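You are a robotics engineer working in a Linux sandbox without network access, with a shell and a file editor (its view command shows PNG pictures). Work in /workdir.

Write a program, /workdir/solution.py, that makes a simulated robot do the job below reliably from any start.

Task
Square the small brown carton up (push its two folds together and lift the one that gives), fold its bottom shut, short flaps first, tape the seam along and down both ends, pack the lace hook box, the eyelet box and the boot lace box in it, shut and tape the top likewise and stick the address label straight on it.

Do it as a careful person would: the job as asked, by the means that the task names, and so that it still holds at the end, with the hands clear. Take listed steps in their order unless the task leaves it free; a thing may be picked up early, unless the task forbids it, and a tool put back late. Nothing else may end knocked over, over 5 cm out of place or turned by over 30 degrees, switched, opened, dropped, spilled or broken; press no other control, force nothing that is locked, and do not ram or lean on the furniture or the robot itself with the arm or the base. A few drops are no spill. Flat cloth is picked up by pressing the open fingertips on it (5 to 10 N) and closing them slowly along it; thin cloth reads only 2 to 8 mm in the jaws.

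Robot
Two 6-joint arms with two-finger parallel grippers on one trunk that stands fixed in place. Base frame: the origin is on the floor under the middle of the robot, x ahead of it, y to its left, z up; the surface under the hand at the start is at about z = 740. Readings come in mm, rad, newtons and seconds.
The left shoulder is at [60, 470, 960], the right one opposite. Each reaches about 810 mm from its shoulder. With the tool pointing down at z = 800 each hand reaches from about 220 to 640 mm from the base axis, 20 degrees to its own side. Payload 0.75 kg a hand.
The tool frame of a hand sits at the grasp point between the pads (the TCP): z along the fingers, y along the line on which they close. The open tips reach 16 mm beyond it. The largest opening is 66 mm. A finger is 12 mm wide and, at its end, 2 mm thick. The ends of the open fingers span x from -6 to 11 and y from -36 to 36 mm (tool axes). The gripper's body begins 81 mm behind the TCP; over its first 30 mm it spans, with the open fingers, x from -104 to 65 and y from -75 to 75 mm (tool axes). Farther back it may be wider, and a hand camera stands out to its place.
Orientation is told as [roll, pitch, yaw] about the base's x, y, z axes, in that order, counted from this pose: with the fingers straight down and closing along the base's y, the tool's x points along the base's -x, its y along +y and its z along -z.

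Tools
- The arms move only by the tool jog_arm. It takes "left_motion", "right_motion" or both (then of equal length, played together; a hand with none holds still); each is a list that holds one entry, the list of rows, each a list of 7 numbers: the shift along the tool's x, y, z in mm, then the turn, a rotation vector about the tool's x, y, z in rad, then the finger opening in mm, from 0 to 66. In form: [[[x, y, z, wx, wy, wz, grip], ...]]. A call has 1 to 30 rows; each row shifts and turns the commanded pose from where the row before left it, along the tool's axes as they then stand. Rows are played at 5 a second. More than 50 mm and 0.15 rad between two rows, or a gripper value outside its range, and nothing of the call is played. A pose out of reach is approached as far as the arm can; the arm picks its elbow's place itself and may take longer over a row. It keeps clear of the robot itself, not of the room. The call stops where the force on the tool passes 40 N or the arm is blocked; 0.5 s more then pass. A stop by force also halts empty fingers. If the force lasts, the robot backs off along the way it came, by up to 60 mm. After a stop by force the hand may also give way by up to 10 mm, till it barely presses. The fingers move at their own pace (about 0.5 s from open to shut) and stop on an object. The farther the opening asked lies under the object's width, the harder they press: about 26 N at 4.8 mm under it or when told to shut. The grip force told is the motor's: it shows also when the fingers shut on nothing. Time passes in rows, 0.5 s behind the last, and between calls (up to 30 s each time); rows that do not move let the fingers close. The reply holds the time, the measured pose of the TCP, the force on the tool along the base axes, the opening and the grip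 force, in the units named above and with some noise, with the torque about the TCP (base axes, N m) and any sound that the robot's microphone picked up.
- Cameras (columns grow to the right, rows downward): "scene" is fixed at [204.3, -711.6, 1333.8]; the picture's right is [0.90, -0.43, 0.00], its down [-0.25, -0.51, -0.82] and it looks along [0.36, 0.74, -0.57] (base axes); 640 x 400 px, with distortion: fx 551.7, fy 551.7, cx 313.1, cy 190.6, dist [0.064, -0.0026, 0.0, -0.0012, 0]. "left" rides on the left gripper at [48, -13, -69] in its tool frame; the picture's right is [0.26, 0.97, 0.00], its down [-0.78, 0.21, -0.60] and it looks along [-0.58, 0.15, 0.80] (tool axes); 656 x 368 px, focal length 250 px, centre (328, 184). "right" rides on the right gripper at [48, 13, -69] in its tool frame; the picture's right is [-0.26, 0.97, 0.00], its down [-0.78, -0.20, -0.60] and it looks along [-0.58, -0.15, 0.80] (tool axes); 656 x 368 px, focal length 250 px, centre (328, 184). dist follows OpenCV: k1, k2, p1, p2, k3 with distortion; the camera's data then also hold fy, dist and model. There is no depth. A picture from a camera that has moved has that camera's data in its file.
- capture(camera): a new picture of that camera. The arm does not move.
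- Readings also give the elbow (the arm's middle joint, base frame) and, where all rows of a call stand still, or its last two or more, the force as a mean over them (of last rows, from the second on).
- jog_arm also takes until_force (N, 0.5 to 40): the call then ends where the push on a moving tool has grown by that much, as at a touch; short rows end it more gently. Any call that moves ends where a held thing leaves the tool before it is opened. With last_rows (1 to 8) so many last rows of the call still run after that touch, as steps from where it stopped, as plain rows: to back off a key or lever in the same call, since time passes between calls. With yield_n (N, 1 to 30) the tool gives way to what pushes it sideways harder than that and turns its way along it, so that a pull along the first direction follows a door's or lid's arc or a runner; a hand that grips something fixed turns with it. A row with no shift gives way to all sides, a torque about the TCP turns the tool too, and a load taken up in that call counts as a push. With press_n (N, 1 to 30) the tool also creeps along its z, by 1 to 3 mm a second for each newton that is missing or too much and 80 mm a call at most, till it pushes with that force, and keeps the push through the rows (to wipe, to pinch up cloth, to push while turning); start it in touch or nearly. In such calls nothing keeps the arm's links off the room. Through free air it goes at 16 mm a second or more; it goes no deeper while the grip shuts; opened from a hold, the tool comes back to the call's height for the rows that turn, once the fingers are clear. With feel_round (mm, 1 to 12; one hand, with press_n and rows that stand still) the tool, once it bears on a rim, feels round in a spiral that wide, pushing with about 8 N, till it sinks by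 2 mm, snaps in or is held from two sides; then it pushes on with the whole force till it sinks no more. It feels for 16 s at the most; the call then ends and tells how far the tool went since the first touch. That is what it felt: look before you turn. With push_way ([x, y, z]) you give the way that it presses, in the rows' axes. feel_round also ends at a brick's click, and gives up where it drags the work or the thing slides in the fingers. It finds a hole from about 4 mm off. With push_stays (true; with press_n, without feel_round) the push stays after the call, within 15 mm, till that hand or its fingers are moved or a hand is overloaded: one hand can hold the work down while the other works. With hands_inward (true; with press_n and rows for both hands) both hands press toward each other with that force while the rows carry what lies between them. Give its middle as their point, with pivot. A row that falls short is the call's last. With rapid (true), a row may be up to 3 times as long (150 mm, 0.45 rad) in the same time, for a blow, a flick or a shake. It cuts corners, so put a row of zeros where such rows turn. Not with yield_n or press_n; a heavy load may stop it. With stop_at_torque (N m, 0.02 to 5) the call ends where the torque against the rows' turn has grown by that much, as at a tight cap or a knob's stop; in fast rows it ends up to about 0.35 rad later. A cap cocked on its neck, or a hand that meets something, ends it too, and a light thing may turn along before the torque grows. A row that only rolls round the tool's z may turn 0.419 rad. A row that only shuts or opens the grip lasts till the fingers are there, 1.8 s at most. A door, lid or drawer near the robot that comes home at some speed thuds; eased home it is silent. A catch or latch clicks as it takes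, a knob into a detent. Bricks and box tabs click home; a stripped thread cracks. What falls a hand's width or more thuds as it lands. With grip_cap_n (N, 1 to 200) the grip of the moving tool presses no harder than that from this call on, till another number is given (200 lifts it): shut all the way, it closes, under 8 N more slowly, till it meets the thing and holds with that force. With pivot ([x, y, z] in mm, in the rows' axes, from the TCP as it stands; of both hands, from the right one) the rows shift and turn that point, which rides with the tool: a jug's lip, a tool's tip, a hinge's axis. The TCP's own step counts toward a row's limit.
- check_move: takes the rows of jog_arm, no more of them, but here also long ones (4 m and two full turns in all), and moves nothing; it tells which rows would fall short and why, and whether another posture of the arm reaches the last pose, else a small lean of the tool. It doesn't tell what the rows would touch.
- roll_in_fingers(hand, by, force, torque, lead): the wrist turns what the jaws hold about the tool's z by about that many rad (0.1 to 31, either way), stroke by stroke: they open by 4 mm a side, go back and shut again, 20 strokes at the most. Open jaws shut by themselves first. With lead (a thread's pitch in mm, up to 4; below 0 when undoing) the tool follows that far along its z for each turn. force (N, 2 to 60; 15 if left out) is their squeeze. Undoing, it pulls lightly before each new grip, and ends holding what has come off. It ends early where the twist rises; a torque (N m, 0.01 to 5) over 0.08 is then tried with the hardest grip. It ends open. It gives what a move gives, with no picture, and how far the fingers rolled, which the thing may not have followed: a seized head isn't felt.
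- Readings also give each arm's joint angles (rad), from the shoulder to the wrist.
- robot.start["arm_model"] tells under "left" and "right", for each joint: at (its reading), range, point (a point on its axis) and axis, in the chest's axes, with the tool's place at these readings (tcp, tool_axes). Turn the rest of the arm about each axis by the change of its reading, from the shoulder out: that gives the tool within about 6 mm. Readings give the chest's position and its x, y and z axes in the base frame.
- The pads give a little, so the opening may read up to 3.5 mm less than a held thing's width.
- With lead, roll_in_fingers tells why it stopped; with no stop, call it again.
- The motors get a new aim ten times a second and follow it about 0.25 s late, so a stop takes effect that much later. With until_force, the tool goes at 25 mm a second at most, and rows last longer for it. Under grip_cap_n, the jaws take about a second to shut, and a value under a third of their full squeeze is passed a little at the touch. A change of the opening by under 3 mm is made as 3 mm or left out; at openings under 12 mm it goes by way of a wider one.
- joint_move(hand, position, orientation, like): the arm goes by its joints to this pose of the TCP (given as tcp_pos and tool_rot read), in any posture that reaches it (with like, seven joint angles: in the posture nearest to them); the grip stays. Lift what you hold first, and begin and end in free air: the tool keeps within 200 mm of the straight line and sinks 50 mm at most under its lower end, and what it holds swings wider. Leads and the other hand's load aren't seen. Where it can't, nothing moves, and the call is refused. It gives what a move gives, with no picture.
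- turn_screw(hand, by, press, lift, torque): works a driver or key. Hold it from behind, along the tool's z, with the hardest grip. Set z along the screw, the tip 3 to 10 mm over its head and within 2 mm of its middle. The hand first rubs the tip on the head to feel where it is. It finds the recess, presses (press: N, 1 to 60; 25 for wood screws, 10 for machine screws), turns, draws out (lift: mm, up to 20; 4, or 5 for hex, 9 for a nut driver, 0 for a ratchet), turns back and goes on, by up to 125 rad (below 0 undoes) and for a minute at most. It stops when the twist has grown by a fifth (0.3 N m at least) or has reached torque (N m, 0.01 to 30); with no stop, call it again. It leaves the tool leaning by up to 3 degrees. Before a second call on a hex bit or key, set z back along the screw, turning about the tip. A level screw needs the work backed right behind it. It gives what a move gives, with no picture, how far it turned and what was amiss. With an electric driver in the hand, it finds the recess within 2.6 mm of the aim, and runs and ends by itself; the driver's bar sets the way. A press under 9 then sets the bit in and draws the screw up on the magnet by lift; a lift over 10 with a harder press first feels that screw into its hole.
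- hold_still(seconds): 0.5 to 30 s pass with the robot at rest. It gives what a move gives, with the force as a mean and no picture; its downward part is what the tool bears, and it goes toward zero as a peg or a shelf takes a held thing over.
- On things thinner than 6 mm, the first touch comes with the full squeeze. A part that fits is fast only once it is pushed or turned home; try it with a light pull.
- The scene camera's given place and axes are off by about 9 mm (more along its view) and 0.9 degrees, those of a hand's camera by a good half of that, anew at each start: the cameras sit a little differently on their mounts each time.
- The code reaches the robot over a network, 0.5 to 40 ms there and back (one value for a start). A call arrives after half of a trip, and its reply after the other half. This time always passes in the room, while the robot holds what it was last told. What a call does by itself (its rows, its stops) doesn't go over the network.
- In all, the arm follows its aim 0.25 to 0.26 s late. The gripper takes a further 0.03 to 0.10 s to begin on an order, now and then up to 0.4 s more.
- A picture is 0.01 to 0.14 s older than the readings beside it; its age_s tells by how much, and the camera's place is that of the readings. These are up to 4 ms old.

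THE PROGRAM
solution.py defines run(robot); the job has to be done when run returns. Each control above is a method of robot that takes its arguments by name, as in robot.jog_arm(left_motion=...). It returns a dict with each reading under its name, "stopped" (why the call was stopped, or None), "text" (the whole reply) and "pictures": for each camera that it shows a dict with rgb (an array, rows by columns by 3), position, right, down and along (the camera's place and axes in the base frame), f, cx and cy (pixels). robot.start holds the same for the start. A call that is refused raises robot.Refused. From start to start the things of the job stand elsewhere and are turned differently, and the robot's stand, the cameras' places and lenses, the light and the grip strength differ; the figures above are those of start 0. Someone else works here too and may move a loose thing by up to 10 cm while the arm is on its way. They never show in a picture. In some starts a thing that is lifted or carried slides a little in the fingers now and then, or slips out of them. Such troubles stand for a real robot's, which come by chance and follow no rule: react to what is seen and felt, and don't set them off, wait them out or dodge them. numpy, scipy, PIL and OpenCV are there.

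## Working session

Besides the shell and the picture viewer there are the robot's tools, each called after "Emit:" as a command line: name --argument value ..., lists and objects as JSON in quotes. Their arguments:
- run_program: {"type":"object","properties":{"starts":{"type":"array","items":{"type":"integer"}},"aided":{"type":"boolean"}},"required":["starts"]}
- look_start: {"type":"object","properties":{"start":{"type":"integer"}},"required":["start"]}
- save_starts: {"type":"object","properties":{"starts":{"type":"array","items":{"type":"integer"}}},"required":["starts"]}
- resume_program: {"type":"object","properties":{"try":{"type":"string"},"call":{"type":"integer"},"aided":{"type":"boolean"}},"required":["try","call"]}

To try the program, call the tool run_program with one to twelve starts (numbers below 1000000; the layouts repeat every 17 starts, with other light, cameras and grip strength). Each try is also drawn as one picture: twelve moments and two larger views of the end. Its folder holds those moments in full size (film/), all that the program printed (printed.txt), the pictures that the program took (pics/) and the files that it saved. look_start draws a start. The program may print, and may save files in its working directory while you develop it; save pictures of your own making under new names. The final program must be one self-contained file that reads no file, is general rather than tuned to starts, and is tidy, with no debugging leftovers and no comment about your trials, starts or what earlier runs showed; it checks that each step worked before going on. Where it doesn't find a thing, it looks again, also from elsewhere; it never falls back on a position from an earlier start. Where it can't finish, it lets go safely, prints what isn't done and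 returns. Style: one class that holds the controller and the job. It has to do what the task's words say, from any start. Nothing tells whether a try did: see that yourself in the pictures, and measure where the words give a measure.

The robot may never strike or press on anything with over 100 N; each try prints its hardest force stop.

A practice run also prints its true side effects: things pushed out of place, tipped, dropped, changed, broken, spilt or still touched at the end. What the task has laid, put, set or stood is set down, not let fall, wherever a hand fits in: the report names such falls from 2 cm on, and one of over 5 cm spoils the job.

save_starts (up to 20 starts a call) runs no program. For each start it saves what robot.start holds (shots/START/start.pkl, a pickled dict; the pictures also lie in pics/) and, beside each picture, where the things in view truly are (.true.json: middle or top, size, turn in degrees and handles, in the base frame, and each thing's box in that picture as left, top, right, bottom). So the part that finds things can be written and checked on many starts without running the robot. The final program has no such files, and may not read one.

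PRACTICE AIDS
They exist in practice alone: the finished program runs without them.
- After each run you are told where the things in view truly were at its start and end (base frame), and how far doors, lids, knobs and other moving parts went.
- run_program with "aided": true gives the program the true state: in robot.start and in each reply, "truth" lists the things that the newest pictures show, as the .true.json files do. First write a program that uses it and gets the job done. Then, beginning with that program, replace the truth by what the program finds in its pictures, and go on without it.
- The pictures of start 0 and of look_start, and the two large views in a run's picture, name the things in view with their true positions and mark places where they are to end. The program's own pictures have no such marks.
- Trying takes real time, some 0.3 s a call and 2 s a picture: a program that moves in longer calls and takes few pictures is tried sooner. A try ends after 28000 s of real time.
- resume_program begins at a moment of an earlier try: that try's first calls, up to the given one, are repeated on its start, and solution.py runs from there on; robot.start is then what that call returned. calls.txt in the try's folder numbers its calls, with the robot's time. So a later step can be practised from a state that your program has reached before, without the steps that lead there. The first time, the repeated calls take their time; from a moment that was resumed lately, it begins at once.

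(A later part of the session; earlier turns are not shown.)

```bash
cd /workdir; for f in e11 e15 e17 e19 e21 e22 e29 e30 e31 e32; do echo "#### $f"; cat dev/$f.py; done
```

```text
#### e11
def job(robot,box):
    s=C(robot,state='/workdir/runs/023_start5/a.pkl'); box.append(s)
    standup(s,(345,-190),92); s.save('a'); b=Up(s); print(b.c)
    def look(t): s.cap('scene'); print(t,s.last['time'],np.array(s.last['left_force']),np.array(s.last['right_force'])); s.angles()
    def both(a,r,el,gap=0): return dict(left=pusher(b.P(-100,0),b.u,a,r,el,gap),right=pusher(b.P(100,0),-b.u,a,r,el,gap))
    def arc(a0,a1):
        T=[both(a,np.interp(a,[0,60,135],[50,50,36]),np.interp(a,[0,60,135],[35,45,65])) for a in np.linspace(a0,a1,int(abs(a1-a0)/5)+2)]
        s.play({h:[t[h] for t in T] for h in SG})
    s.swing(**both(0,110,35,50),grip=dict(left=40,right=40)); s.move(**both(0,50,35,15)); s.settle('left','right')
    for a0,a1 in ((0,45),(45,90),(90,115),(115,135)): arc(a0,a1); look(a1)
    s.call('hold_still',seconds=30); arc(135,60); s.move(**both(30,130,45,30)); look('rel'); s.save('b')
#### e15
def job(robot,box):
    s=C(robot,state='/workdir/runs/031_start5/a.pkl'); box.append(s)
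    b=Up(s); print(b.c)
    def look(t):
        s.cap('scene'); print(t,s.last['time'],np.array(s.last['right_force']),s.pose('right')[0]-s.aim('right')[0]); s.angles()
    R=tool(-Z,x=b.v)
    if ik('right',b.P(0,0),R) is None or abs(ik('right',b.P(0,0),R)[5])>1.6: R=tool(-Z,x=-b.v)
    R=R@ry(-0.12); print(R[:,0],R[:,2]); side=-unit(R[:,0]*[1,1,0])*20
    for sg in (1,-1):
        def at(a,r=45):
            a=np.radians(a); n=-sg*b.u; return b.P(100*sg,0,-3.5)+side+(n*np.sin(a)+Z*np.cos(a))*r+(-n*np.cos(a)+Z*np.sin(a))*3.5-R@[3,0,17],R
        def arc(a0,a1): s.play({'right':[at(a) for a in np.linspace(a0,a1,int(abs(a1-a0)/4)+2)]})
        s.swing(right=(at(50)[0]+Z*70,R),grip=dict(right=0)); s.move(right=at(50)); s.settle('right')
        for a0,a1 in ((50,100),(100,120),(120,135),(135,150)): arc(a0,a1); look(a1)
        s.call('hold_still',seconds=30); arc(150,70); s.move(right=(at(70)[0]+Z*90,R)); look('rel')
    s.save('a')
#### e17
def job(robot,box):
    s=C(robot,state='/workdir/runs/033_start5/a.pkl'); box.append(s)
    b=Up(s); print(b.c)
    def look(t):
        s.cap('scene'); print(t,s.last['time'],np.array(s.last['left_force']),np.array(s.last['right_force']),*(s.pose(h)[0]-s.aim(h)[0] for h in ('left','right'))); s.angles()
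    def both(a,c,r=50,gap=0): return dict(left=pusher(b.P(35,-70),b.v,a,r,np.interp(a,[0,90],[38,40]),gap,-1),right=pusher(b.P(-10,70),-b.v,c,r-5*c/90,np.interp(c,[0,90],[45,55]),gap))
    def arc(a0,a1,c0,c1):
        n=int(max(abs(a1-a0),abs(c1-c0))/5)+2; T=[both(a,c) for a,c in zip(np.linspace(a0,a1,n),np.linspace(c0,c1,n))]
        s.play({h:[t[h] for t in T] for h in SG}); look((a1,c1))
    s.swing(**both(0,0,110,50),grip=dict(left=50,right=50)); s.move(**both(0,0,50,15)); s.settle('left','right')
    arc(0,35,0,35); arc(35,20,35,70); arc(20,15,70,100); arc(15,60,100,100); arc(60,98,100,100)
    b=Up(s); s.save('a')
    s.move(left=twotips(b,55,-14,-3,40,-30),step=8,turn=.06); look('yaw'); s.move(left=twotips(b,58,2,-3,40,-35),step=5); look('cross')
    p,R=s.aim('right'); s.move(right=(p+Z*90+b.v*40,R)); look('rel'); s.cap('right','left'); s.save('b')
#### e19
def job(robot,box):
    s=C(robot,state='/workdir/runs/038_start5/a.pkl'); box.append(s)
    s.cap('scene'); regrasp(s); b=Up(s); m=b.u; B=np.c_[b.u,b.v,Z]; s.at['right']=GR.T@(ROLLER-GP)
    def at(a,z,f,fu=0,fz=0): return (*atroller(b.P(a,0,3.5+z),att(m,f)),b.u*fu-Z*fz)
    def look(t):
        s.cap('scene'); c,G=gtrue(s); n=Up(s)
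        print(t,s.n,'roller',B.T@(c+G@ROLLER-n.P(0,0,3.5)),'axis',np.degrees(B.T@G[:,2])[[0,2]],'phi',round(np.degrees(np.arcsin(-G[2,0]))),'e',B.T@(s.pose('right')[0]-s.aim('right')[0]),'F',B.T@s.last['right_force'],'box',B.T@(n.c-b.c),round(s.T['front bottom flap']['now']),round(s.T['back bottom flap']['now']))
    s.move(right=at(-130,-48,80),left=(*twotips(b,58,2,-1,40,-35),-Z*15)); s.settle('right'); look('off')
    s.move(right=at(-115.5,-48,80,12),step=4); s.call('hold_still',seconds=2); look('press')
    s.move(right=at(-115.5,0,78,12),step=6); look('up'); s.save('a')
    s.play({'right':[at(-103.5-12*np.cos(t),12*np.sin(t),78-6*t,12*np.cos(t),25*np.sin(t)) for t in np.radians([20,45,70,90])]}); look('corner')
    s.move(right=at(-62,12,62,0,25),step=5); look('top'); s.save('b')
    s.move(right=at(-62,60,62),step=8); look('lift')
#### e21
def job(robot,box):
    s=C(robot,state='/workdir/runs/043_start5/a.pkl'); box.append(s)
    loadgrasp(s); s.at['right']=GR.T@(ROLLER-GP); b=Up(s); m=b.u; B=np.c_[b.u,b.v,Z]
    def at(a,z,f,fu=0,fz=0): return (*atroller(b.P(a,0,3.5+z),att(m,f)),b.u*fu-Z*fz)
    def look(t):
        s.cap('scene'); c,G=gtrue(s); n=Up(s)
        print(t,s.n,'roller',B.T@(c+G@ROLLER-n.P(0,0,3.5)),'axis',np.degrees(B.T@G[:,2])[[0,2]],'phi',round(np.degrees(np.arcsin(-G[2,0]))),'e',B.T@(s.pose('right')[0]-s.aim('right')[0]),'F',B.T@s.last['right_force'],'box',B.T@(n.c-b.c),round(s.T['front bottom flap']['now']),round(s.T['back bottom flap']['now']))
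    p,R=s.aim('left'); s.move(left=(p+Z*15+b.u*10,R),step=10); s.move(left=(p+Z*20+b.u*10-b.v*70,R)); s.move(left=twotips(b,40,-70,25,40,0)); look('left up')
    s.move(left=twotips(b,0,-55,20,35,0),step=15); s.move(left=(*twotips(b,0,-55,0,35,0),-Z*10),step=6); look('side'); s.cap('left')
    s.move(right=at(20,12,55,0,20),step=8); look('top'); s.cap('left'); s.move(right=at(92,12,46,0,20),step=8); look('end'); s.cap('left'); s.save('b')
    s.move(right=at(95,12,46),least=3); s.move(right=at(122,12,42),step=6); s.move(right=at(122,-8,42),step=6); s.move(right=at(115.5,-12,42,-10),least=3); look('corner')
    s.move(right=at(115.5,-50,42,-10),step=6); look('down'); s.cap('left'); s.save('c'); print([k for k in s.T if 'flap' not in k])
#### e22
def job(robot,box):
    s=C(robot,state='/workdir/runs/044_start5/c.pkl'); box.append(s)
    loadgrasp(s); b=Up(s); m=b.u; B=np.c_[b.u,b.v,Z]
    def at(a,z,f,fu=0,fz=0): return (*atroller(b.P(a,0,3.5+z),att(m,f)),b.u*fu-Z*fz)
    def look(t):
        s.cap('scene'); c,G=gtrue(s); n=Up(s)
        print(t,s.n,'roller',B.T@(c+G@ROLLER-n.P(0,0,3.5)),'axis',np.degrees(B.T@G[:,2])[[0,2]],'phi',round(np.degrees(np.arcsin(-G[2,0]))),'e',B.T@(s.pose('right')[0]-s.aim('right')[0]),'F',B.T@s.last['right_force'],'box',B.T@(n.c-b.c),round(s.T['front bottom flap']['now']),round(s.T['back bottom flap']['now']))
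    for f in (50,58,66,74): s.move(right=at(115.5,-54,f,-8),step=5); look(f)
    s.save('a'); s.move(right=at(122,-70,74),step=5); look('down'); s.move(right=at(150,-60,70),step=5); look('away'); s.move(right=at(150,40,60),step=10); look('up'); s.save('b')
#### e29
def job(robot,box):
    s=C(robot,state='/workdir/runs/054_start5/b.pkl'); box.append(s)
    s.swing(right=(np.array([330,-330,1020.]),heading(np.array([1,0,0.]),20)))
    relay(s,'eyelet box',(290,-50),0)
    pack(s,'eyelet box',24,18,-34,19,749,-10)
    pack(s,'boot lace box',14,22,0,0,782,0); s.cap('right'); s.save('a')
    b=upright(s)
    def look(t):
        s.cap('scene'); print(t,s.last['time'],np.array(s.last['right_force']),s.pose('right')[0]-s.aim('right')[0]); s.angles()
    R=tool(-Z,x=b.v)
    if ik('right',b.P(0,0),R) is None or abs(ik('right',b.P(0,0),R)[5])>1.6: R=tool(-Z,x=-b.v)
    R=R@ry(-0.12); print(R[:,0],R[:,2]); side=-unit(R[:,0]*[1,1,0])*20
    for sg in (1,-1):
        def at(a,r=50,gap=0):
            a=np.radians(a); n=-sg*b.u; return b.P(100*sg,0,-2)+side+(n*np.sin(a)+Z*np.cos(a))*r+(-n*np.cos(a)+Z*np.sin(a))*(3.5+gap)-R@[3,0,17],R
        def arc(a0,a1): s.play({'right':[at(a,np.interp(a,[0,45,90],[58,55,45]),np.interp(a,[0,45],[6,0])) for a in np.linspace(a0,a1,int(abs(a1-a0)/4)+2)]})
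        s.swing(right=(at(0,58,25)[0]+Z*70,R),grip=dict(right=0)); s.move(right=at(0,58,25)); s.settle('right')
        for a0,a1 in ((0,25),(25,50),(50,100),(100,125)): arc(a0,a1); look(a1)
        s.call('hold_still',seconds=5); arc(125,70); s.move(right=(at(70)[0]+Z*90,R)); look('rel')
    s.save('b')
#### e30
def job(robot,box):
    s=C(robot,state='/workdir/runs/046_start5/a.pkl'); box.append(s); s.anchor()
    c,d=label(s); p,R=labelpose(c,d,40,20); g=unit(R[:,2]*[1,1,0])
    def look(t): s.cap('scene','left'); s.err('left',t); print('   ',s.T['address label'])
    s.swing(left=(p-g*40+Z*90,R),grip=dict(left=30)); s.move(left=(p-g*40,R)); s.settle('left'); s.move(left=(p,R),step=8); s.settle('left'); look('at')
    s.fingers(left=0); look('shut'); s.save('a')
    s.move(left=(p-d*15+Z*15,R),step=5); look('pull'); s.move(left=(p-d*50+Z*60,R),step=8); look('pull'); s.move(left=(p-d*50+Z*160,R),step=15); look('up'); s.save('b')
    b=Up(s); q,Q=labelpose(b.P(0,0,3.5),b.u,40,20); s.swing(left=(q+Z*90,Q)); s.settle('left'); look('over')
    lookat(s,'right',b.P(0,0,50),b.P(0,200,110),up=0.1); s.cap('right'); s.save('c')
#### e31
def job(robot,box):
    s=C(robot,state='/workdir/runs/058_start5/c.pkl'); box.append(s)
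    b=Up(s); q,Q=labelpose(b.P(0,0,3.5),b.u,40,20); B=np.c_[b.u,b.v,Z]; g=unit(Q[:,2]*[1,1,0])
    lookat(s,'right',b.P(0,0,20),b.P(30,170,170),up=0.3)
    def look(t): s.cap('right'); L=s.T['address label']; print(t,B.T@(np.array(L['centre'])-b.P(0,0,3.5)),L['yaw'],L['tilt'],L['foot_top_z'],s.T['small brown carton']['yaw'],B.T@(s.pose('left')[0]-q))
    for du,z in ((16,75),(16,60),(8,40),(2,20),(0,9)): s.move(left=(q+b.u*du+Z*z,Q),step=5); look(z)
    s.save('a'); s.fingers(left=12); look('open'); s.move(left=(q+Z*10-g*25,Q),step=3); look('back');  s.move(left=(q+Z*40-g*50,Q),step=8); look('away'); s.save('b')
#### e32
def job(robot,box):
    s=C(robot,state='/workdir/runs/059_start5/a.pkl'); box.append(s)
    b=Up(s); q,Q=labelpose(b.P(0,0,3.5),b.u,40,20); B=np.c_[b.u,b.v,Z]; g=unit(Q[:,2]*[1,1,0])
    def look(t): s.cap('right'); L=s.T['address label']; print(t,B.T@(np.array(L['centre'])-b.P(0,0,3.5)),L['yaw'],L['tilt'],L['foot_top_z'],s.T['small brown carton']['yaw'],B.T@(s.pose('left')[0]-q),s.last['left_force'],B.T@(Up(s).c-b.c))
    def tips(u,v,z,N=0,el=60):
        el=np.radians(el); R=tool(-b.v*np.cos(el)-Z*np.sin(el),x=-Z); return b.P(u,v,3.5+z)-R@[8,0,17],R,-Z*N
    s.move(right=tips(12,10,50),grip=dict(right=56)); s.settle('right'); s.move(right=tips(12,10,2),step=8); s.move(right=tips(12,10,0,14),least=3); look('press')
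    s.fingers(left=10); look('open')
    for k in (8,16,26,40): s.move(left=(q+Z*9-g*k,Q),step=3); look(k)
    s.move(left=(q+Z*60-g*70,Q),step=10); look('away'); s.save('a')
```

```bash
cd /workdir; cat dev/lay.py; python3 dev/lay.py; cat dev/cal2.py; cat dev/ls.sh dev/sheet.py dev/mk.sh; cat shots/0/pics/000_scene.true.json | head -c 5000
```

```text
import json,glob,pickle
L={}
for i in range(17):
    T={}
    for f in glob.glob(f'/workdir/shots/{i}/pics/*.true.json')+glob.glob(f'/workdir/shots/{i}/*.true.json'):
        d=json.load(open(f))
        for t in (d if isinstance(d,list) else d.get('things',[])): T[t['name'].replace('small brown carton ','')]=t
    L[i]=T
if __name__=='__main__':
    for i,T in L.items():
        print(i,' | '.join(f"{k[:5]} {T[k]['centre'][0]:.0f},{T[k]['centre'][1]:.0f},{T[k]['yaw']:.0f}" if k in T else k[:5]+' -' for k in ('small brown carton','goods board','lace hook box','eyelet box','boot lace box','label feeder','red tape gun')))
    print({k for T in L.values() for k in T})
0 small 475,-49,-81 | goods 344,239,86 | lace  338,154,86 | eyele 344,241,86 | boot  351,325,86 | label 539,206,-82 | red t -
1 small 367,-154,-81 | goods 346,185,-95 | lace  353,270,-95 | eyele 346,183,-95 | boot  338,99,-95 | label 531,174,-81 | red t -
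2 small 422,-148,-95 | goods 365,217,98 | lace  377,133,98 | eyele 365,219,98 | boot  353,303,98 | label 541,87,-82 | red t -
3 small 440,-278,-76 | goods 324,207,88 | lace  321,122,88 | eyele 324,209,88 | boot  326,293,88 | label 558,33,-90 | red t -
4 small 396,-182,-97 | goods 307,98,83 | lace  296,14,83 | eyele 308,100,83 | boot  318,183,83 | label 489,104,-105 | red t -
5 small 405,-157,-93 | goods - | lace  316,203,-86 | eyele 321,117,-86 | boot  327,33,-86 | label - | red t -
6 small 361,-193,-65 | goods 386,282,-85 | lace  379,367,-85 | eyele 386,280,-85 | boot  393,196,-85 | label 560,169,-88 | red t -
7 small 440,-61,-93 | goods 327,233,-87 | lace  322,318,-87 | eyele 327,231,-87 | boot  331,147,-87 | label - | red t -
8 small 395,-104,-88 | goods 327,245,-94 | lace  332,330,-94 | eyele 327,243,-94 | boot  322,160,-94 | label 502,159,-108 | red t -
9 small 448,-231,-125 | goods 327,222,91 | lace  329,137,91 | eyele 327,224,91 | boot  324,308,91 | label 545,160,-110 | red t -
10 small 380,-164,-114 | goods 328,112,-91 | lace  329,197,-91 | eyele 328,110,-91 | boot  327,26,-91 | label 490,201,-79 | red t -
11 small 418,-100,-90 | goods 374,202,87 | lace  369,117,87 | eyele 374,204,86 | boot  379,288,86 | label 548,220,-90 | red t -
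12 small 468,-200,-90 | goods 393,135,-90 | lace  393,220,-90 | eyele 393,133,-90 | boot  393,49,-90 | label 598,120,-90 | red t -
13 small 395,-118,-76 | goods 344,166,-89 | lace  342,251,-89 | eyele 344,164,-89 | boot  345,80,-89 | label 498,232,-94 | red t -
14 small 426,-173,-108 | goods 328,106,91 | lace  329,21,91 | eyele 328,108,91 | boot  327,192,91 | label 548,162,-82 | red t -
15 small 452,-219,-62 | goods 385,229,-87 | lace  380,314,-87 | eyele 385,227,-87 | boot  389,144,-87 | label 558,77,-79 | red t -
16 small 407,-247,-100 | goods 385,16,-77 | lace  366,99,-77 | eyele 385,14,-77 | boot  404,-68,-77 | label - | red t -
{'front bottom flap', 'front top flap', 'boot lace box', 'back bottom flap', 'goods board', 'address label', 'right wall', 'back top flap', 'lace hook box', 'left bottom flap', 'label feeder', 'back wall', 'small brown carton', 'left top flap', 'left wall', 'eyelet box', 'right top flap', 'inside', 'right bottom flap'}
import pickle,sys,numpy as np
sys.path.insert(0,'dev')
from kin import *
from scipy.optimize import least_squares
np.set_printoptions(precision=2,suppress=True,linewidth=200)
out=pickle.load(open('tmp/cal.pkl','rb'))
def grav(h,q):
    P,R,a,p=chain(h,q); S,E,W=p[0],p[2],p[3]
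    ms=[(0.8,(S+E)/2,1),(0.35,E+(W-E)*0.4,2),(0.4,E+(W-E)*0.85,3),(0.75,W+R[:,2]*85-R[:,0]*12,5)]
    return np.array([sum(a[j]@np.cross((c-p[j])/1000,[0,0,-9.81*m]) for m,c,k in ms if j<=k) for j in range(6)])
def run(O,mode):
    h=O[0]['h']
    for o in O:
        o['q']=ik(h,o['last'][h+'_tcp_pos'],rpy2R(o['last'][h+'_tool_rot']),q6(o['last'][h+'_joint angles'])); o['g']=grav(h,o['q'])
        if o['q'] is None: print('none')
        p,R=fk(h,o['q']); o['c']=R.T@(o['pic']['position']-p); o['Rc']=R.T@np.c_[o['pic']['right'],o['pic']['down'],o['pic']['along']]
    def res(x,split=False):
        r=[]
        for o in O:
            dq=x[:6]+x[12:18]*o['g']+x[18:24]*np.tanh(o['g']/0.1)+x[24:30]*np.sin(o['q'])+x[30:36]*np.cos(o['q'])
            p,R=fk(h,o['q']+dq); c=p+R@(o['c']+x[6:9]*300); Rc=R@Rot.from_rotvec(x[9:12]).as_matrix()@o['Rc']
            P=o['P'][::3]; m=P.mean(0); P=P+np.cross([0,0,x[36]],P-[400,-170,0])+x[37:40]*300+np.cross([x[40],x[41],0],P-[400,-170,750])
            d=(P-c)@Rc; u=d[:,:2]/d[:,2:]*o['pic']['f']+[328,184]; r.append(((u-o['U'][::3])*o['N'][::3]).sum(1))
        if split: return r
        return np.r_[np.concatenate(r)/2,x/sig]
    sig=np.r_[[.1]*6,[.02]*3,[.01]*3,[.05 if 'g' in mode else 1e-6]*6,[.03 if 'b' in mode else 1e-6]*6,[.03 if 's' in mode else 1e-6]*12,.005,.002,.002,.002,[1e-6]*2]
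    r=least_squares(res,np.zeros(42),loss='cauchy',x_scale=sig,max_nfev=25); x=r.x
    rm=np.array([np.sqrt(np.mean(v**2)) for v in res(x,True)])
    print(' ',mode,'median rms %.2f'%np.median(rm),'off',np.degrees(x[:6]),'cam',x[6:9]*300,np.degrees(x[9:12]))
    if 'g' in mode: print('     comp deg/Nm',np.degrees(x[12:18]))
    if 'b' in mode: print('     backl',np.degrees(x[18:24]))
    if 's' in mode: print('     sin',np.degrees(x[24:30]),'cos',np.degrees(x[30:36]))
    if mode=='gb': print('     ',rm.round(1))
for st in out:
    for h in SG:
        O=[o for o in out[st] if o['h']==h and np.abs(o['x'][:3]).max()<40][:22]
        print(st,h,len(O))
        for mode in ('-','g','gb'): run(O,mode)
#!/bin/bash
# last N pictures matching PATTERN of the newest run
cd /workdir; rm -f tmp/v.png; d=$(ls -dt runs/*|head -1); p=$1; n=$2; shift; shift; python3 dev/sheet.py $(ls $d/pics/*.png | grep -E "$p" | tail -$n) "$@"
import sys,glob
from PIL import Image, ImageDraw
def sheet(files,out,cols=3,scale=1.0,crop=None):
    ims=[Image.open(f).convert('RGB') for f in files]
    if crop: ims=[im.crop(crop) for im in ims]
    ims=[im.resize((int(im.width*scale),int(im.height*scale)),Image.LANCZOS) for im in ims]
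    w=max(i.width for i in ims);h=max(i.height for i in ims)
    rows=(len(ims)+cols-1)//cols
    W=Image.new('RGB',(w*min(cols,len(ims)),h*rows))
    for j,(im,f) in enumerate(zip(ims,files)):
        d=ImageDraw.Draw(im); t=f.split('/')[-1]; d.rectangle([0,0,7*len(t),12],fill=(0,0,0)); d.text((2,0),t,fill=(255,255,0))
        W.paste(im,((j%cols)*w,(j//cols)*h))
    W.save(out)
if __name__=='__main__':
    import argparse
    a=argparse.ArgumentParser(); a.add_argument('files',nargs='+'); a.add_argument('-c',type=int,default=3); a.add_argument('-s',type=float,default=1.0); a.add_argument('-o',default='/workdir/tmp/v.png'); a.add_argument('--crop',type=int,nargs=4)
    a=a.parse_args(); sheet(a.files,a.o,a.c,a.s,a.crop)
#!/bin/bash
cd /workdir; cat dev/kin_inc.py dev/known.py dev/ctl.py "$@" > solution.py; python3 -c "import ast;ast.parse(open('solution.py').read())"
{"time_s": 0.0, "things": [{"name": "small brown carton", "centre": [475.0, -49.0, 742.0], "size": [200.0, 101.0, 4.0], "yaw": -81.0, "tilt": 0, "foot_top_z": [740.0, 743.0]}, {"name": "lace hook box", "centre": [338.0, 154.0, 766.0], "size": [50.0, 80.0, 35.0], "yaw": 86.0, "tilt": 0, "foot_top_z": [749.0, 784.0], "box": [148, 169, 200, 208]}, {"name": "small brown carton inside", "top": [431.0, -57.0, 813.0], "size": [188.0, 128.0], "yaw": -81.0}, {"name": "eyelet box", "centre": [344.0, 241.0, 765.0], "size": [50.0, 70.0, 32.0], "yaw": 86.0, "tilt": 0, "foot_top_z": [749.0, 781.0], "box": [144, 149, 187, 177]}, {"name": "boot lace box", "centre": [351.0, 325.0, 764.0], "size": [44.0, 115.0, 30.0], "yaw": 86.0, "tilt": 0, "foot_top_z": [749.0, 779.0], "box": [127, 129, 191, 162]}, {"name": "address label", "centre": [514.0, 203.0, 815.0], "size": [76.0, 114.0, 0.0], "yaw": -82.0, "tilt": 0, "foot_top_z":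 [814.0, 816.0], "box": [218, 118, 290, 149]}, {"name": "small brown carton left bottom flap", "centre": [389.0, -33.0, 748.0], "handles": [[366.0, -60.0, 749.0]], "moves": "turns", "axis": [0.16, -0.99, 0.03], "pivot": [424.0, -27.0, 748.0], "now": 0.0, "shut_open": [90.0, 0.0], "box": [198, 220, 277, 280]}, {"name": "label feeder", "centre": [539.0, 206.0, 777.0], "size": [120.0, 118.0, 75.0], "yaw": -82.0, "tilt": 0, "foot_top_z": [740.0, 815.0], "box": [228, 112, 307, 182]}, {"name": "small brown carton front bottom flap", "centre": [390.0, -63.0, 742.0], "handles": [[358.0, -36.0, 742.0]], "moves": "turns", "axis": [-0.16, 0.99, 0.0], "pivot": [425.0, -58.0, 742.0], "now": 0.0, "shut_open": [90.0, 0.0], "box": [196, 237, 274, 310]}, {"name": "goods board", "centre": [344.0, 239.0, 744.0], "size": [250.0, 140.0, 9.0], "yaw": 86.0, "tilt": 0, "foot_top_z": [740.0, 749.0], "box": [123, 138, 219, 220]}, {"name": "small brown carton left wall", "centre": [470.0, -20.0, 748.0], "moves": "turns", "axis": [-0.99, -0.16, 0.0], "pivot": [482.0, -89.0, 749.0], "now": 2.0, "shut_open": [90.0, 0.0], "box": [235, 202, 327, 262]}, {"name": "small brown carton back bottom flap", "centre": [413.0, -202.0, 751.0], "handles": [[391.0, -238.0, 751.0]], "moves": "turns", "axis": [0.16, -0.99, 0.0], "pivot": [448.0, -196.0, 751.0], "now": 0.0, "shut_open": [90.0, 0.0], "box": [236, 264, 356, 373]}, {"name": "small brown carton right bottom flap", "centre": [421.0, -231.0, 744.0], "handles": [[391.0, -213.0, 743.0]], "moves": "turns", "axis": [-0.16, 0.99, -0.03], "pivot": [457.0, -225.0, 744.0], "now": -0.0, "shut_open": [90.0, 0.0], "box": [314, 347, 357, 374]}, {"name": "small brown carton back wall", "centre": [498.0, -187.0, 751.0], "moves": "turns", "axis": [-0.99, -0.16, 0.0], "pivot":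 [514.0, -286.0, 749.0], "now": 178.0, "shut_open": [90.0, 0.0], "box": [275, 239, 416, 349]}, {"name": "small brown carton left top flap", "centre": [552.0, -6.0, 748.0], "handles": [[579.0, -2.0, 748.0]], "moves": "turns", "axis": [-0.16, 0.99, -0.03], "pivot": [516.0, -12.0, 748.0], "now": 0.0, "shut_open": [90.0, 0.0], "box": [283, 190, 359, 239]}, {"name": "small brown carton front top flap", "centre": [560.0, -35.0, 742.0], "handles": [[587.0, -31.0, 742.0]], "moves": "turns", "axis": [0.16, -0.99, 0.0], "pivot": [525.0, -41.0, 742.0], "now": 0.0, "shut_open": [90.0, 0.0], "box": [316, 191, 360, 239]}]}
```

View /workdir/start0/pics/000_scene.png

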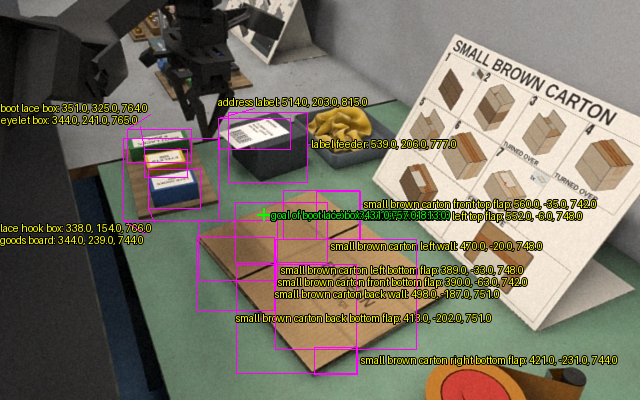

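```bash
cd /workdir; cat dev/cal.py | head -80; python3 dev/sheet.py $(for i in 0 1 3 4 6 9 10 15 16; do echo shots/$i/pics/*scene.png; done) -c 3 -s 1; ls shots/0/pics; python3 - <<'E'
import pickle
d=pickle.load(open('shots/0/start.pkl','rb'))
print(d.keys())
for k,v in d['pictures'].items(): print(k,{a:(b if a!='rgb' else b.shape) for a,b in v.items()})
E
```

```text
import pickle,sys,numpy as np,cv2
sys.path.insert(0,'dev')
from kin import *
from an3 import flat_pts
from scipy.optimize import least_squares
from scipy.ndimage import map_coordinates
np.set_printoptions(precision=1,suppress=True,linewidth=200)
def camT(pic): return np.array(pic['position']),np.c_[pic['right'],pic['down'],pic['along']]
def proj(pic,x,P):
    c,R=camT(pic); R=Rot.from_rotvec(x[3:]).as_matrix()@R; d=(P-c-x[:3])@R
    return d[:,:2]/d[:,2:]*pic['f']+[pic['cx'],pic['cy']]
# outline (ccw in u,v), z top and bottom
SEG=[((-99,-117),(38,-117),751,740),((43,-121),(238,-121),752,740),((239,-120),(239,-52),752,742),((242,-48),(242,48),752,742),((239,52),(239,120),752,742),((238,121),(43,121),752,740),((38,117),(-99,117),751,740),((-99,116),(-99,52),748,740),((-101,48),(-101,-48),748,740),((-99,-52),(-99,-116),748,740)]
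def fit(pic,W):
    rgb=cv2.GaussianBlur(pic['rgb'].astype(np.float32),(0,0),0.8)+4
    a=np.log(rgb[...,0]/rgb[...,1]); b=np.log(rgb[...,2]/rgb[...,1]); V=rgb.max(2)
    mat=(a<-0.12)&(b<0)&(V>60); a0=np.median(a[mat]); 
    s=np.clip((a-a0)/0.5,0,1); ok=((V>65)).astype(np.float32)
    dark=np.log(V)
    x=np.zeros(6)
    for rng in (45,30,20,10,6,4,3):
        P=[];N=[];U=[]
        for A,B,zt,zb in SEG:
            A=np.array(A,float);B=np.array(B,float); n=int(np.linalg.norm(B-A)/5); t=np.linspace(0.04,0.96,n)[:,None]; q=A+(B-A)*t; d=(B-A)/np.linalg.norm(B-A); o=np.array([d[1],-d[0]])
            Pt=W(np.c_[q,np.full(n,zt)]); ow=W([[*o,0]])[0]-W([[0,0,0]])[0]
            if ow@(pic['position']+x[:3]-Pt[n//2])>0: 
                if ow@(pic['position']+x[:3]-Pt[n//2])>60: continue
            u=proj(pic,x,Pt); tg=proj(pic,x,W(np.c_[q+d,np.full(n,zt)]))-u; nn=np.c_[tg[:,1],-tg[:,0]]; nn/=np.linalg.norm(nn,axis=1)[:,None]
            nn*=np.sign(((proj(pic,x,Pt+ow)-u)*nn).sum(1))[:,None]
            k=np.arange(-rng-3,rng+3.1,0.5); G=u[:,None]+nn[:,None]*k[None,:,None]
            S=map_coordinates(s,[G[...,1],G[...,0]],order=1,cval=np.nan); O=map_coordinates(ok,[G[...,1],G[...,0]],order=1,cval=0)
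            g=np.nan_to_num((S[:,:-8]-S[:,8:])*(O[:,:-8]*O[:,8:]*O[:,4:-4]>0.99)); g2=np.nan_to_num(S[:,2:-6]-S[:,6:-2])*(g>0.4)+g*0.3; j=g2.argmax(1); good=g[np.arange(n),j]>0.55
            P+=list(Pt[good]);N+=list(nn[good]);U+=list((u+nn*k[j+4][:,None])[good])
        for sg in (1,-1):
            q=np.c_[np.full(12,41.),sg*np.linspace(56,112,12)]; Pt=W(np.c_[q,np.full(12,751)]); u=proj(pic,x,Pt); tg=u[-1]-u[0]; nn=np.tile([tg[1],-tg[0]]/np.linalg.norm(tg),(12,1))
            k=np.arange(-rng-5,rng+5.1,0.5); G=u[:,None]+nn[:,None]*k[None,:,None]; S=map_coordinates(dark,[G[...,1],G[...,0]],order=1,cval=np.nan)
            g=np.nan_to_num(np.minimum(S[:,:-20],S[:,20:])-(S[:,10:-10]+S[:,8:-12]+S[:,12:-8])/3); j=g.argmax(1); good=g[np.arange(12),j]>0.35
            P+=list(Pt[good]);N+=list(nn[good]);U+=list((u+nn*k[j+10][:,None])[good])
        for v,u0,u1,z in ((50,-95,35,750),(-50,-95,35,750),(50,46,235,752),(-50,46,235,752)):
            if rng>6: break
            q=np.c_[np.linspace(u0,u1,25),np.full(25,v*1.)]; Pt=W(np.c_[q,np.full(25,z)]); u=proj(pic,x,Pt); tg=u[-1]-u[0]; nn=np.tile([tg[1],-tg[0]]/np.linalg.norm(tg),(25,1))
            k=np.arange(-rng-5,rng+5.1,0.5); G=u[:,None]+nn[:,None]*k[None,:,None]; S=map_coordinates(dark,[G[...,1],G[...,0]],order=1,cval=np.nan)
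            g=np.nan_to_num(np.minimum(S[:,:-20],S[:,20:])-(S[:,10:-10]+S[:,8:-12]+S[:,12:-8])/3); j=g.argmax(1); good=(g[np.arange(25),j]>0.04)&(S[np.arange(25),j+10]>4.4)
            P+=list(Pt[good]);N+=list(nn[good]);U+=list((u+nn*k[j+10][:,None])[good])
        if len(P)<20: return None
        P,N,U=map(np.array,(P,N,U))
        r=least_squares(lambda y:np.r_[((proj(pic,y,P)-U)*N).sum(1)/max(1,rng/6),y[:3]/(15 if rng<15 else 3),y[3:]/0.1],x,loss='cauchy'); x=r.x
    return x,P,N,U,r
if __name__=='__main__':
  out={}
  for st in (11,7,5):
    D=pickle.load(open(f'runs/005_start{st}/log.pkl','rb')); T={t['name']:t for t in D['truth']}; W=flat_pts(T); ims=[]; out[st]=[]
    for l in [l for l in D['log'] if l.get('cam') in SG]:
        f=fit(l['pic'],W)
        if f is None: continue
        x,P,N,U,r=f; res=r.fun[:len(P)]; inl=np.abs(res)<1.5
        out[st].append(dict(h=l['cam'],pic={k:v for k,v in l['pic'].items() if k!='rgb'},last=l['last'],x=x,P=P[inl],N=N[inl],U=U[inl],frac=inl.mean()))
        im=l['pic']['rgb'].copy()
        for p,i in zip(proj(l['pic'],x,P),inl): cv2.circle(im,(int(p[0]),int(p[1])),1,(0,0,255) if i else (255,0,0),-1)
        ims.append(im)
    print(st,[(len(o['P']),round(o['frac'],2)) for o in out[st]])
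    ims=ims[0:44:5]
    if st==11: cv2.imwrite('tmp/v.png',np.vstack([np.hstack(ims[i:i+3]) for i in (0,3,6)])[...,::-1])
  pickle.dump(out,open('tmp/cal.pkl','wb'))
  for o in out[11]:
    h=o['h']; p,R=np.array(o['last'][h+'_tcp_pos']),rpy2R(o['last'][h+'_tool_rot']); x=o['x']; c=o['pic']['position']
    dt=c+x[:3]+Rot.from_rotvec(x[3:]).apply(p-c)-p
    print(h[0],len(o['P']),'dTCP',dt,'rot base',np.degrees(x[3:]),'tool',R.T@np.degrees(x[3:]),np.round(q6(o['last'][h+'_joint angles']),1))
000_left.json
000_left.png
000_left.true.json
000_right.json
000_right.png
000_right.true.json
000_scene.json
000_scene.png
000_scene.true.json
dict_keys(['stopped', 'text', 'time', 'left_tcp_pos', 'left_tool_rot', 'left_force', 'left_wrist_torque', 'left_width', 'left_grasp_force', 'left_joint angles', 'left_elbow', 'right_tcp_pos', 'right_tool_rot', 'right_force', 'right_wrist_torque', 'right_width', 'right_grasp_force', 'right_joint angles', 'right_elbow', 'chest position', 'chest axes', 'pictures', 'arm_model'])
scene {'position': array([ 204.3, -711.6, 1333.8]), 'right': array([ 0.9013, -0.4332,  0.    ]), 'down': array([-0.2455, -0.5107, -0.824 ]), 'along': array([ 0.357 ,  0.7426, -0.5666]), 'f': 551.7, 'cx': 313.1, 'cy': 190.6, 'fy': 551.7, 'dist': array([ 0.064 , -0.0026,  0.    , -0.0012,  0.    ]), 'model': 'radial', 'age_s': 0.062, 'rgb': (400, 640, 3)}
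right {'position': array([ 302.5,  -34.8, 1067.6]), 'right': array([ 0.2537,  0.9672, -0.0135]), 'down': array([ 0.7816, -0.1968,  0.5919]), 'along': array([ 0.5699, -0.1607, -0.8059]), 'f': 250.3, 'cx': 328.0, 'cy': 184.0, 'age_s': 0.023, 'rgb': (368, 656, 3)}
left {'position': array([ 362.9,  217.2, 1064. ]), 'right': array([-0.2553,  0.9669,  0.0071]), 'down': array([0.7806, 0.2018, 0.5916]), 'along': array([ 0.5706,  0.1565, -0.8062]), 'f': 250.3, 'cx': 328.0, 'cy': 184.0, 'age_s': 0.044, 'rgb': (368, 656, 3)}
```

View /workdir/tmp/v.png

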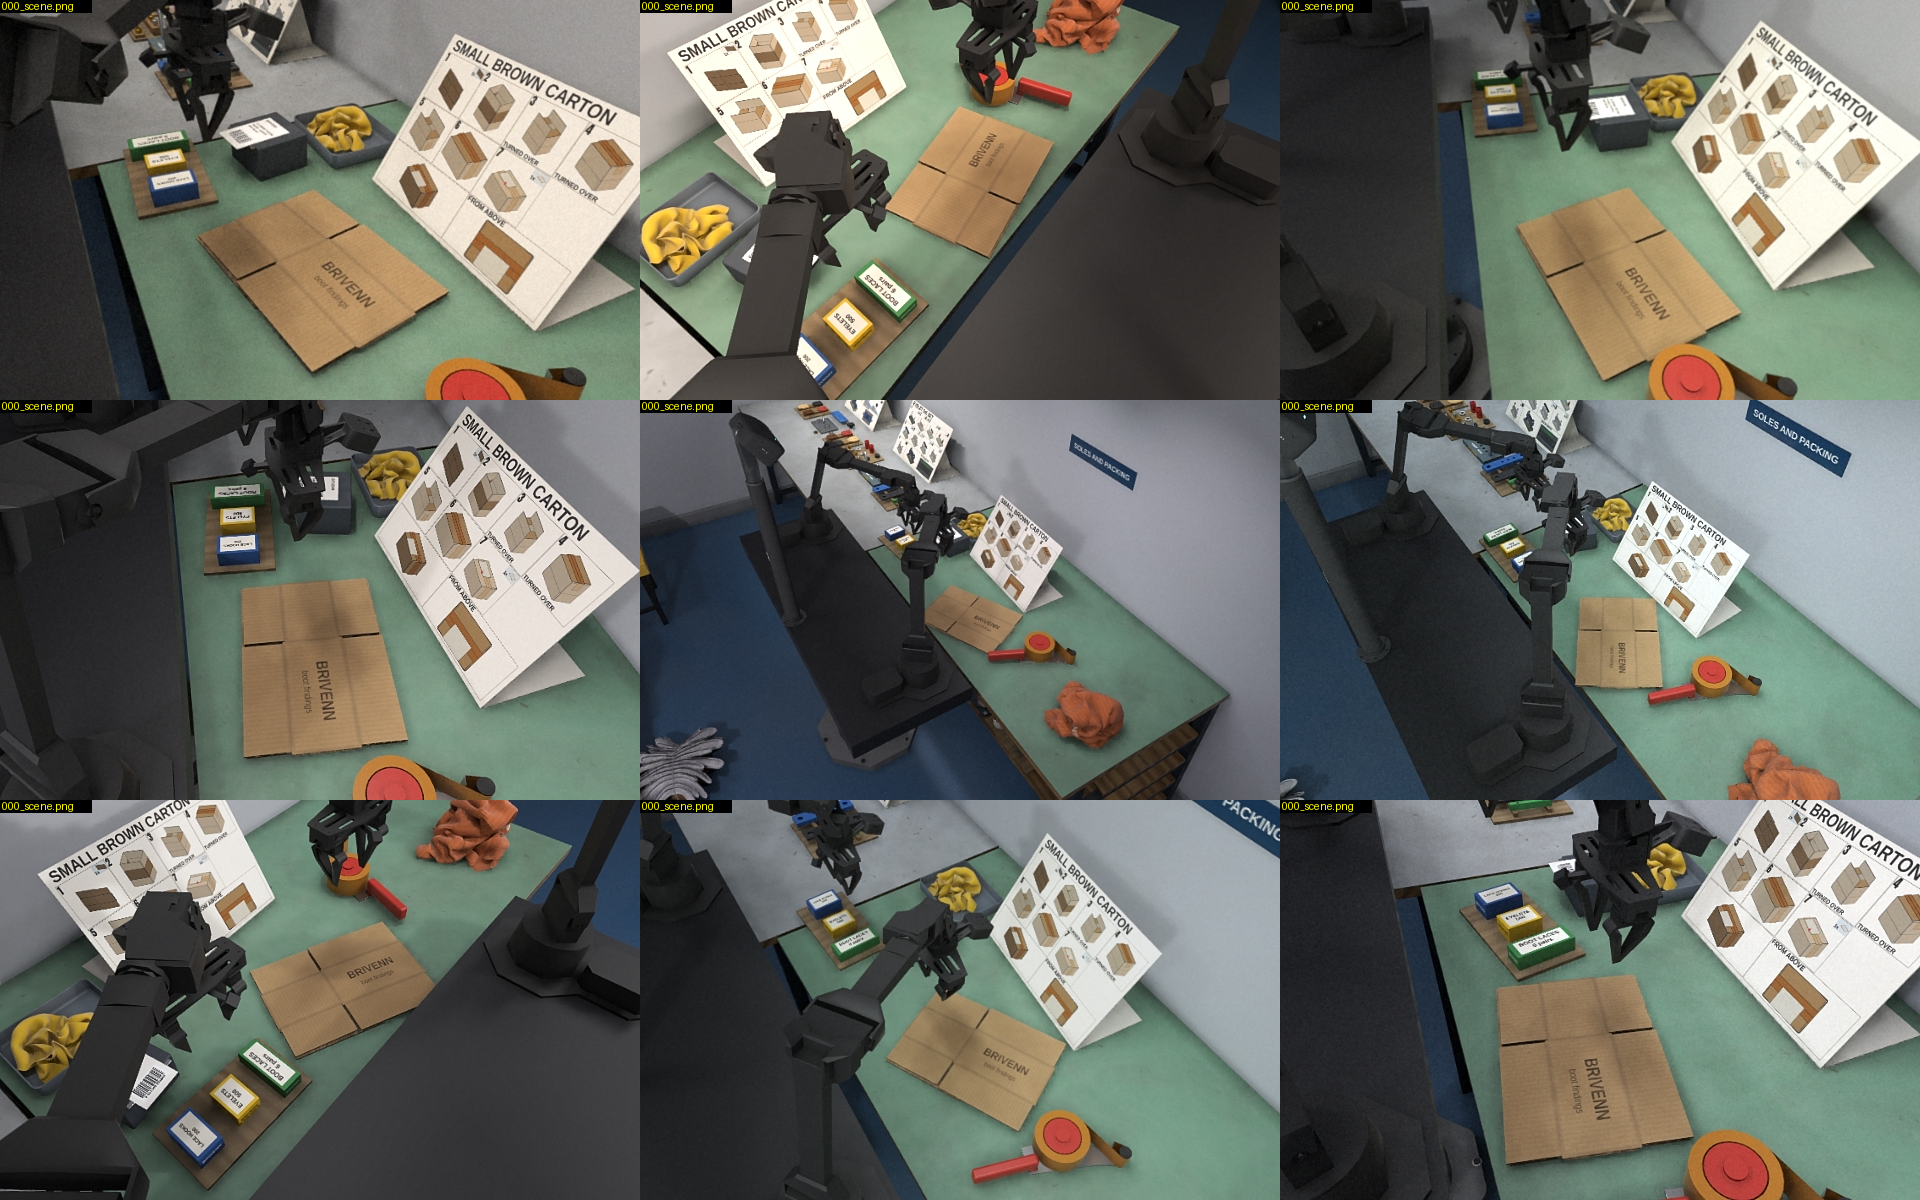

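```bash
cd /workdir; ls runs/037_start5/pics runs/038_start5/pics runs/044_start5/pics runs/046_start5/pics | tr '\n' ' ' | sed 's/[0-9a-z_]*\.json//g' ; python3 dev/sheet.py $(ls runs/044_start5/pics/*left.png | tail -3) $(ls runs/046_start5/pics/*right.png | tail -1) $(ls runs/03[78]_start5/pics/*right.png | head -2) -c 3 -s 1
```

```text
runs/037_start5/pics:  204_left.png  runs/038_start5/pics:  205_left.png  208_right.png  215_right.png  218_right.png  219_scene.png  229_scene.png  231_scene.png  233_scene.png  235_scene.png  237_scene.png  239_scene.png  runs/044_start5/pics:  247_scene.png  251_scene.png  254_scene.png  255_left.png  257_scene.png  258_left.png  260_scene.png  261_left.png  266_scene.png  268_scene.png  269_left.png  runs/046_start5/pics:  288_scene.png  298_right.png  300_scene.png  307_scene.png  309_scene.png  311_scene.png  313_scene.png  315_scene.png  317_scene.png  319_scene.png  323_scene.png 
```

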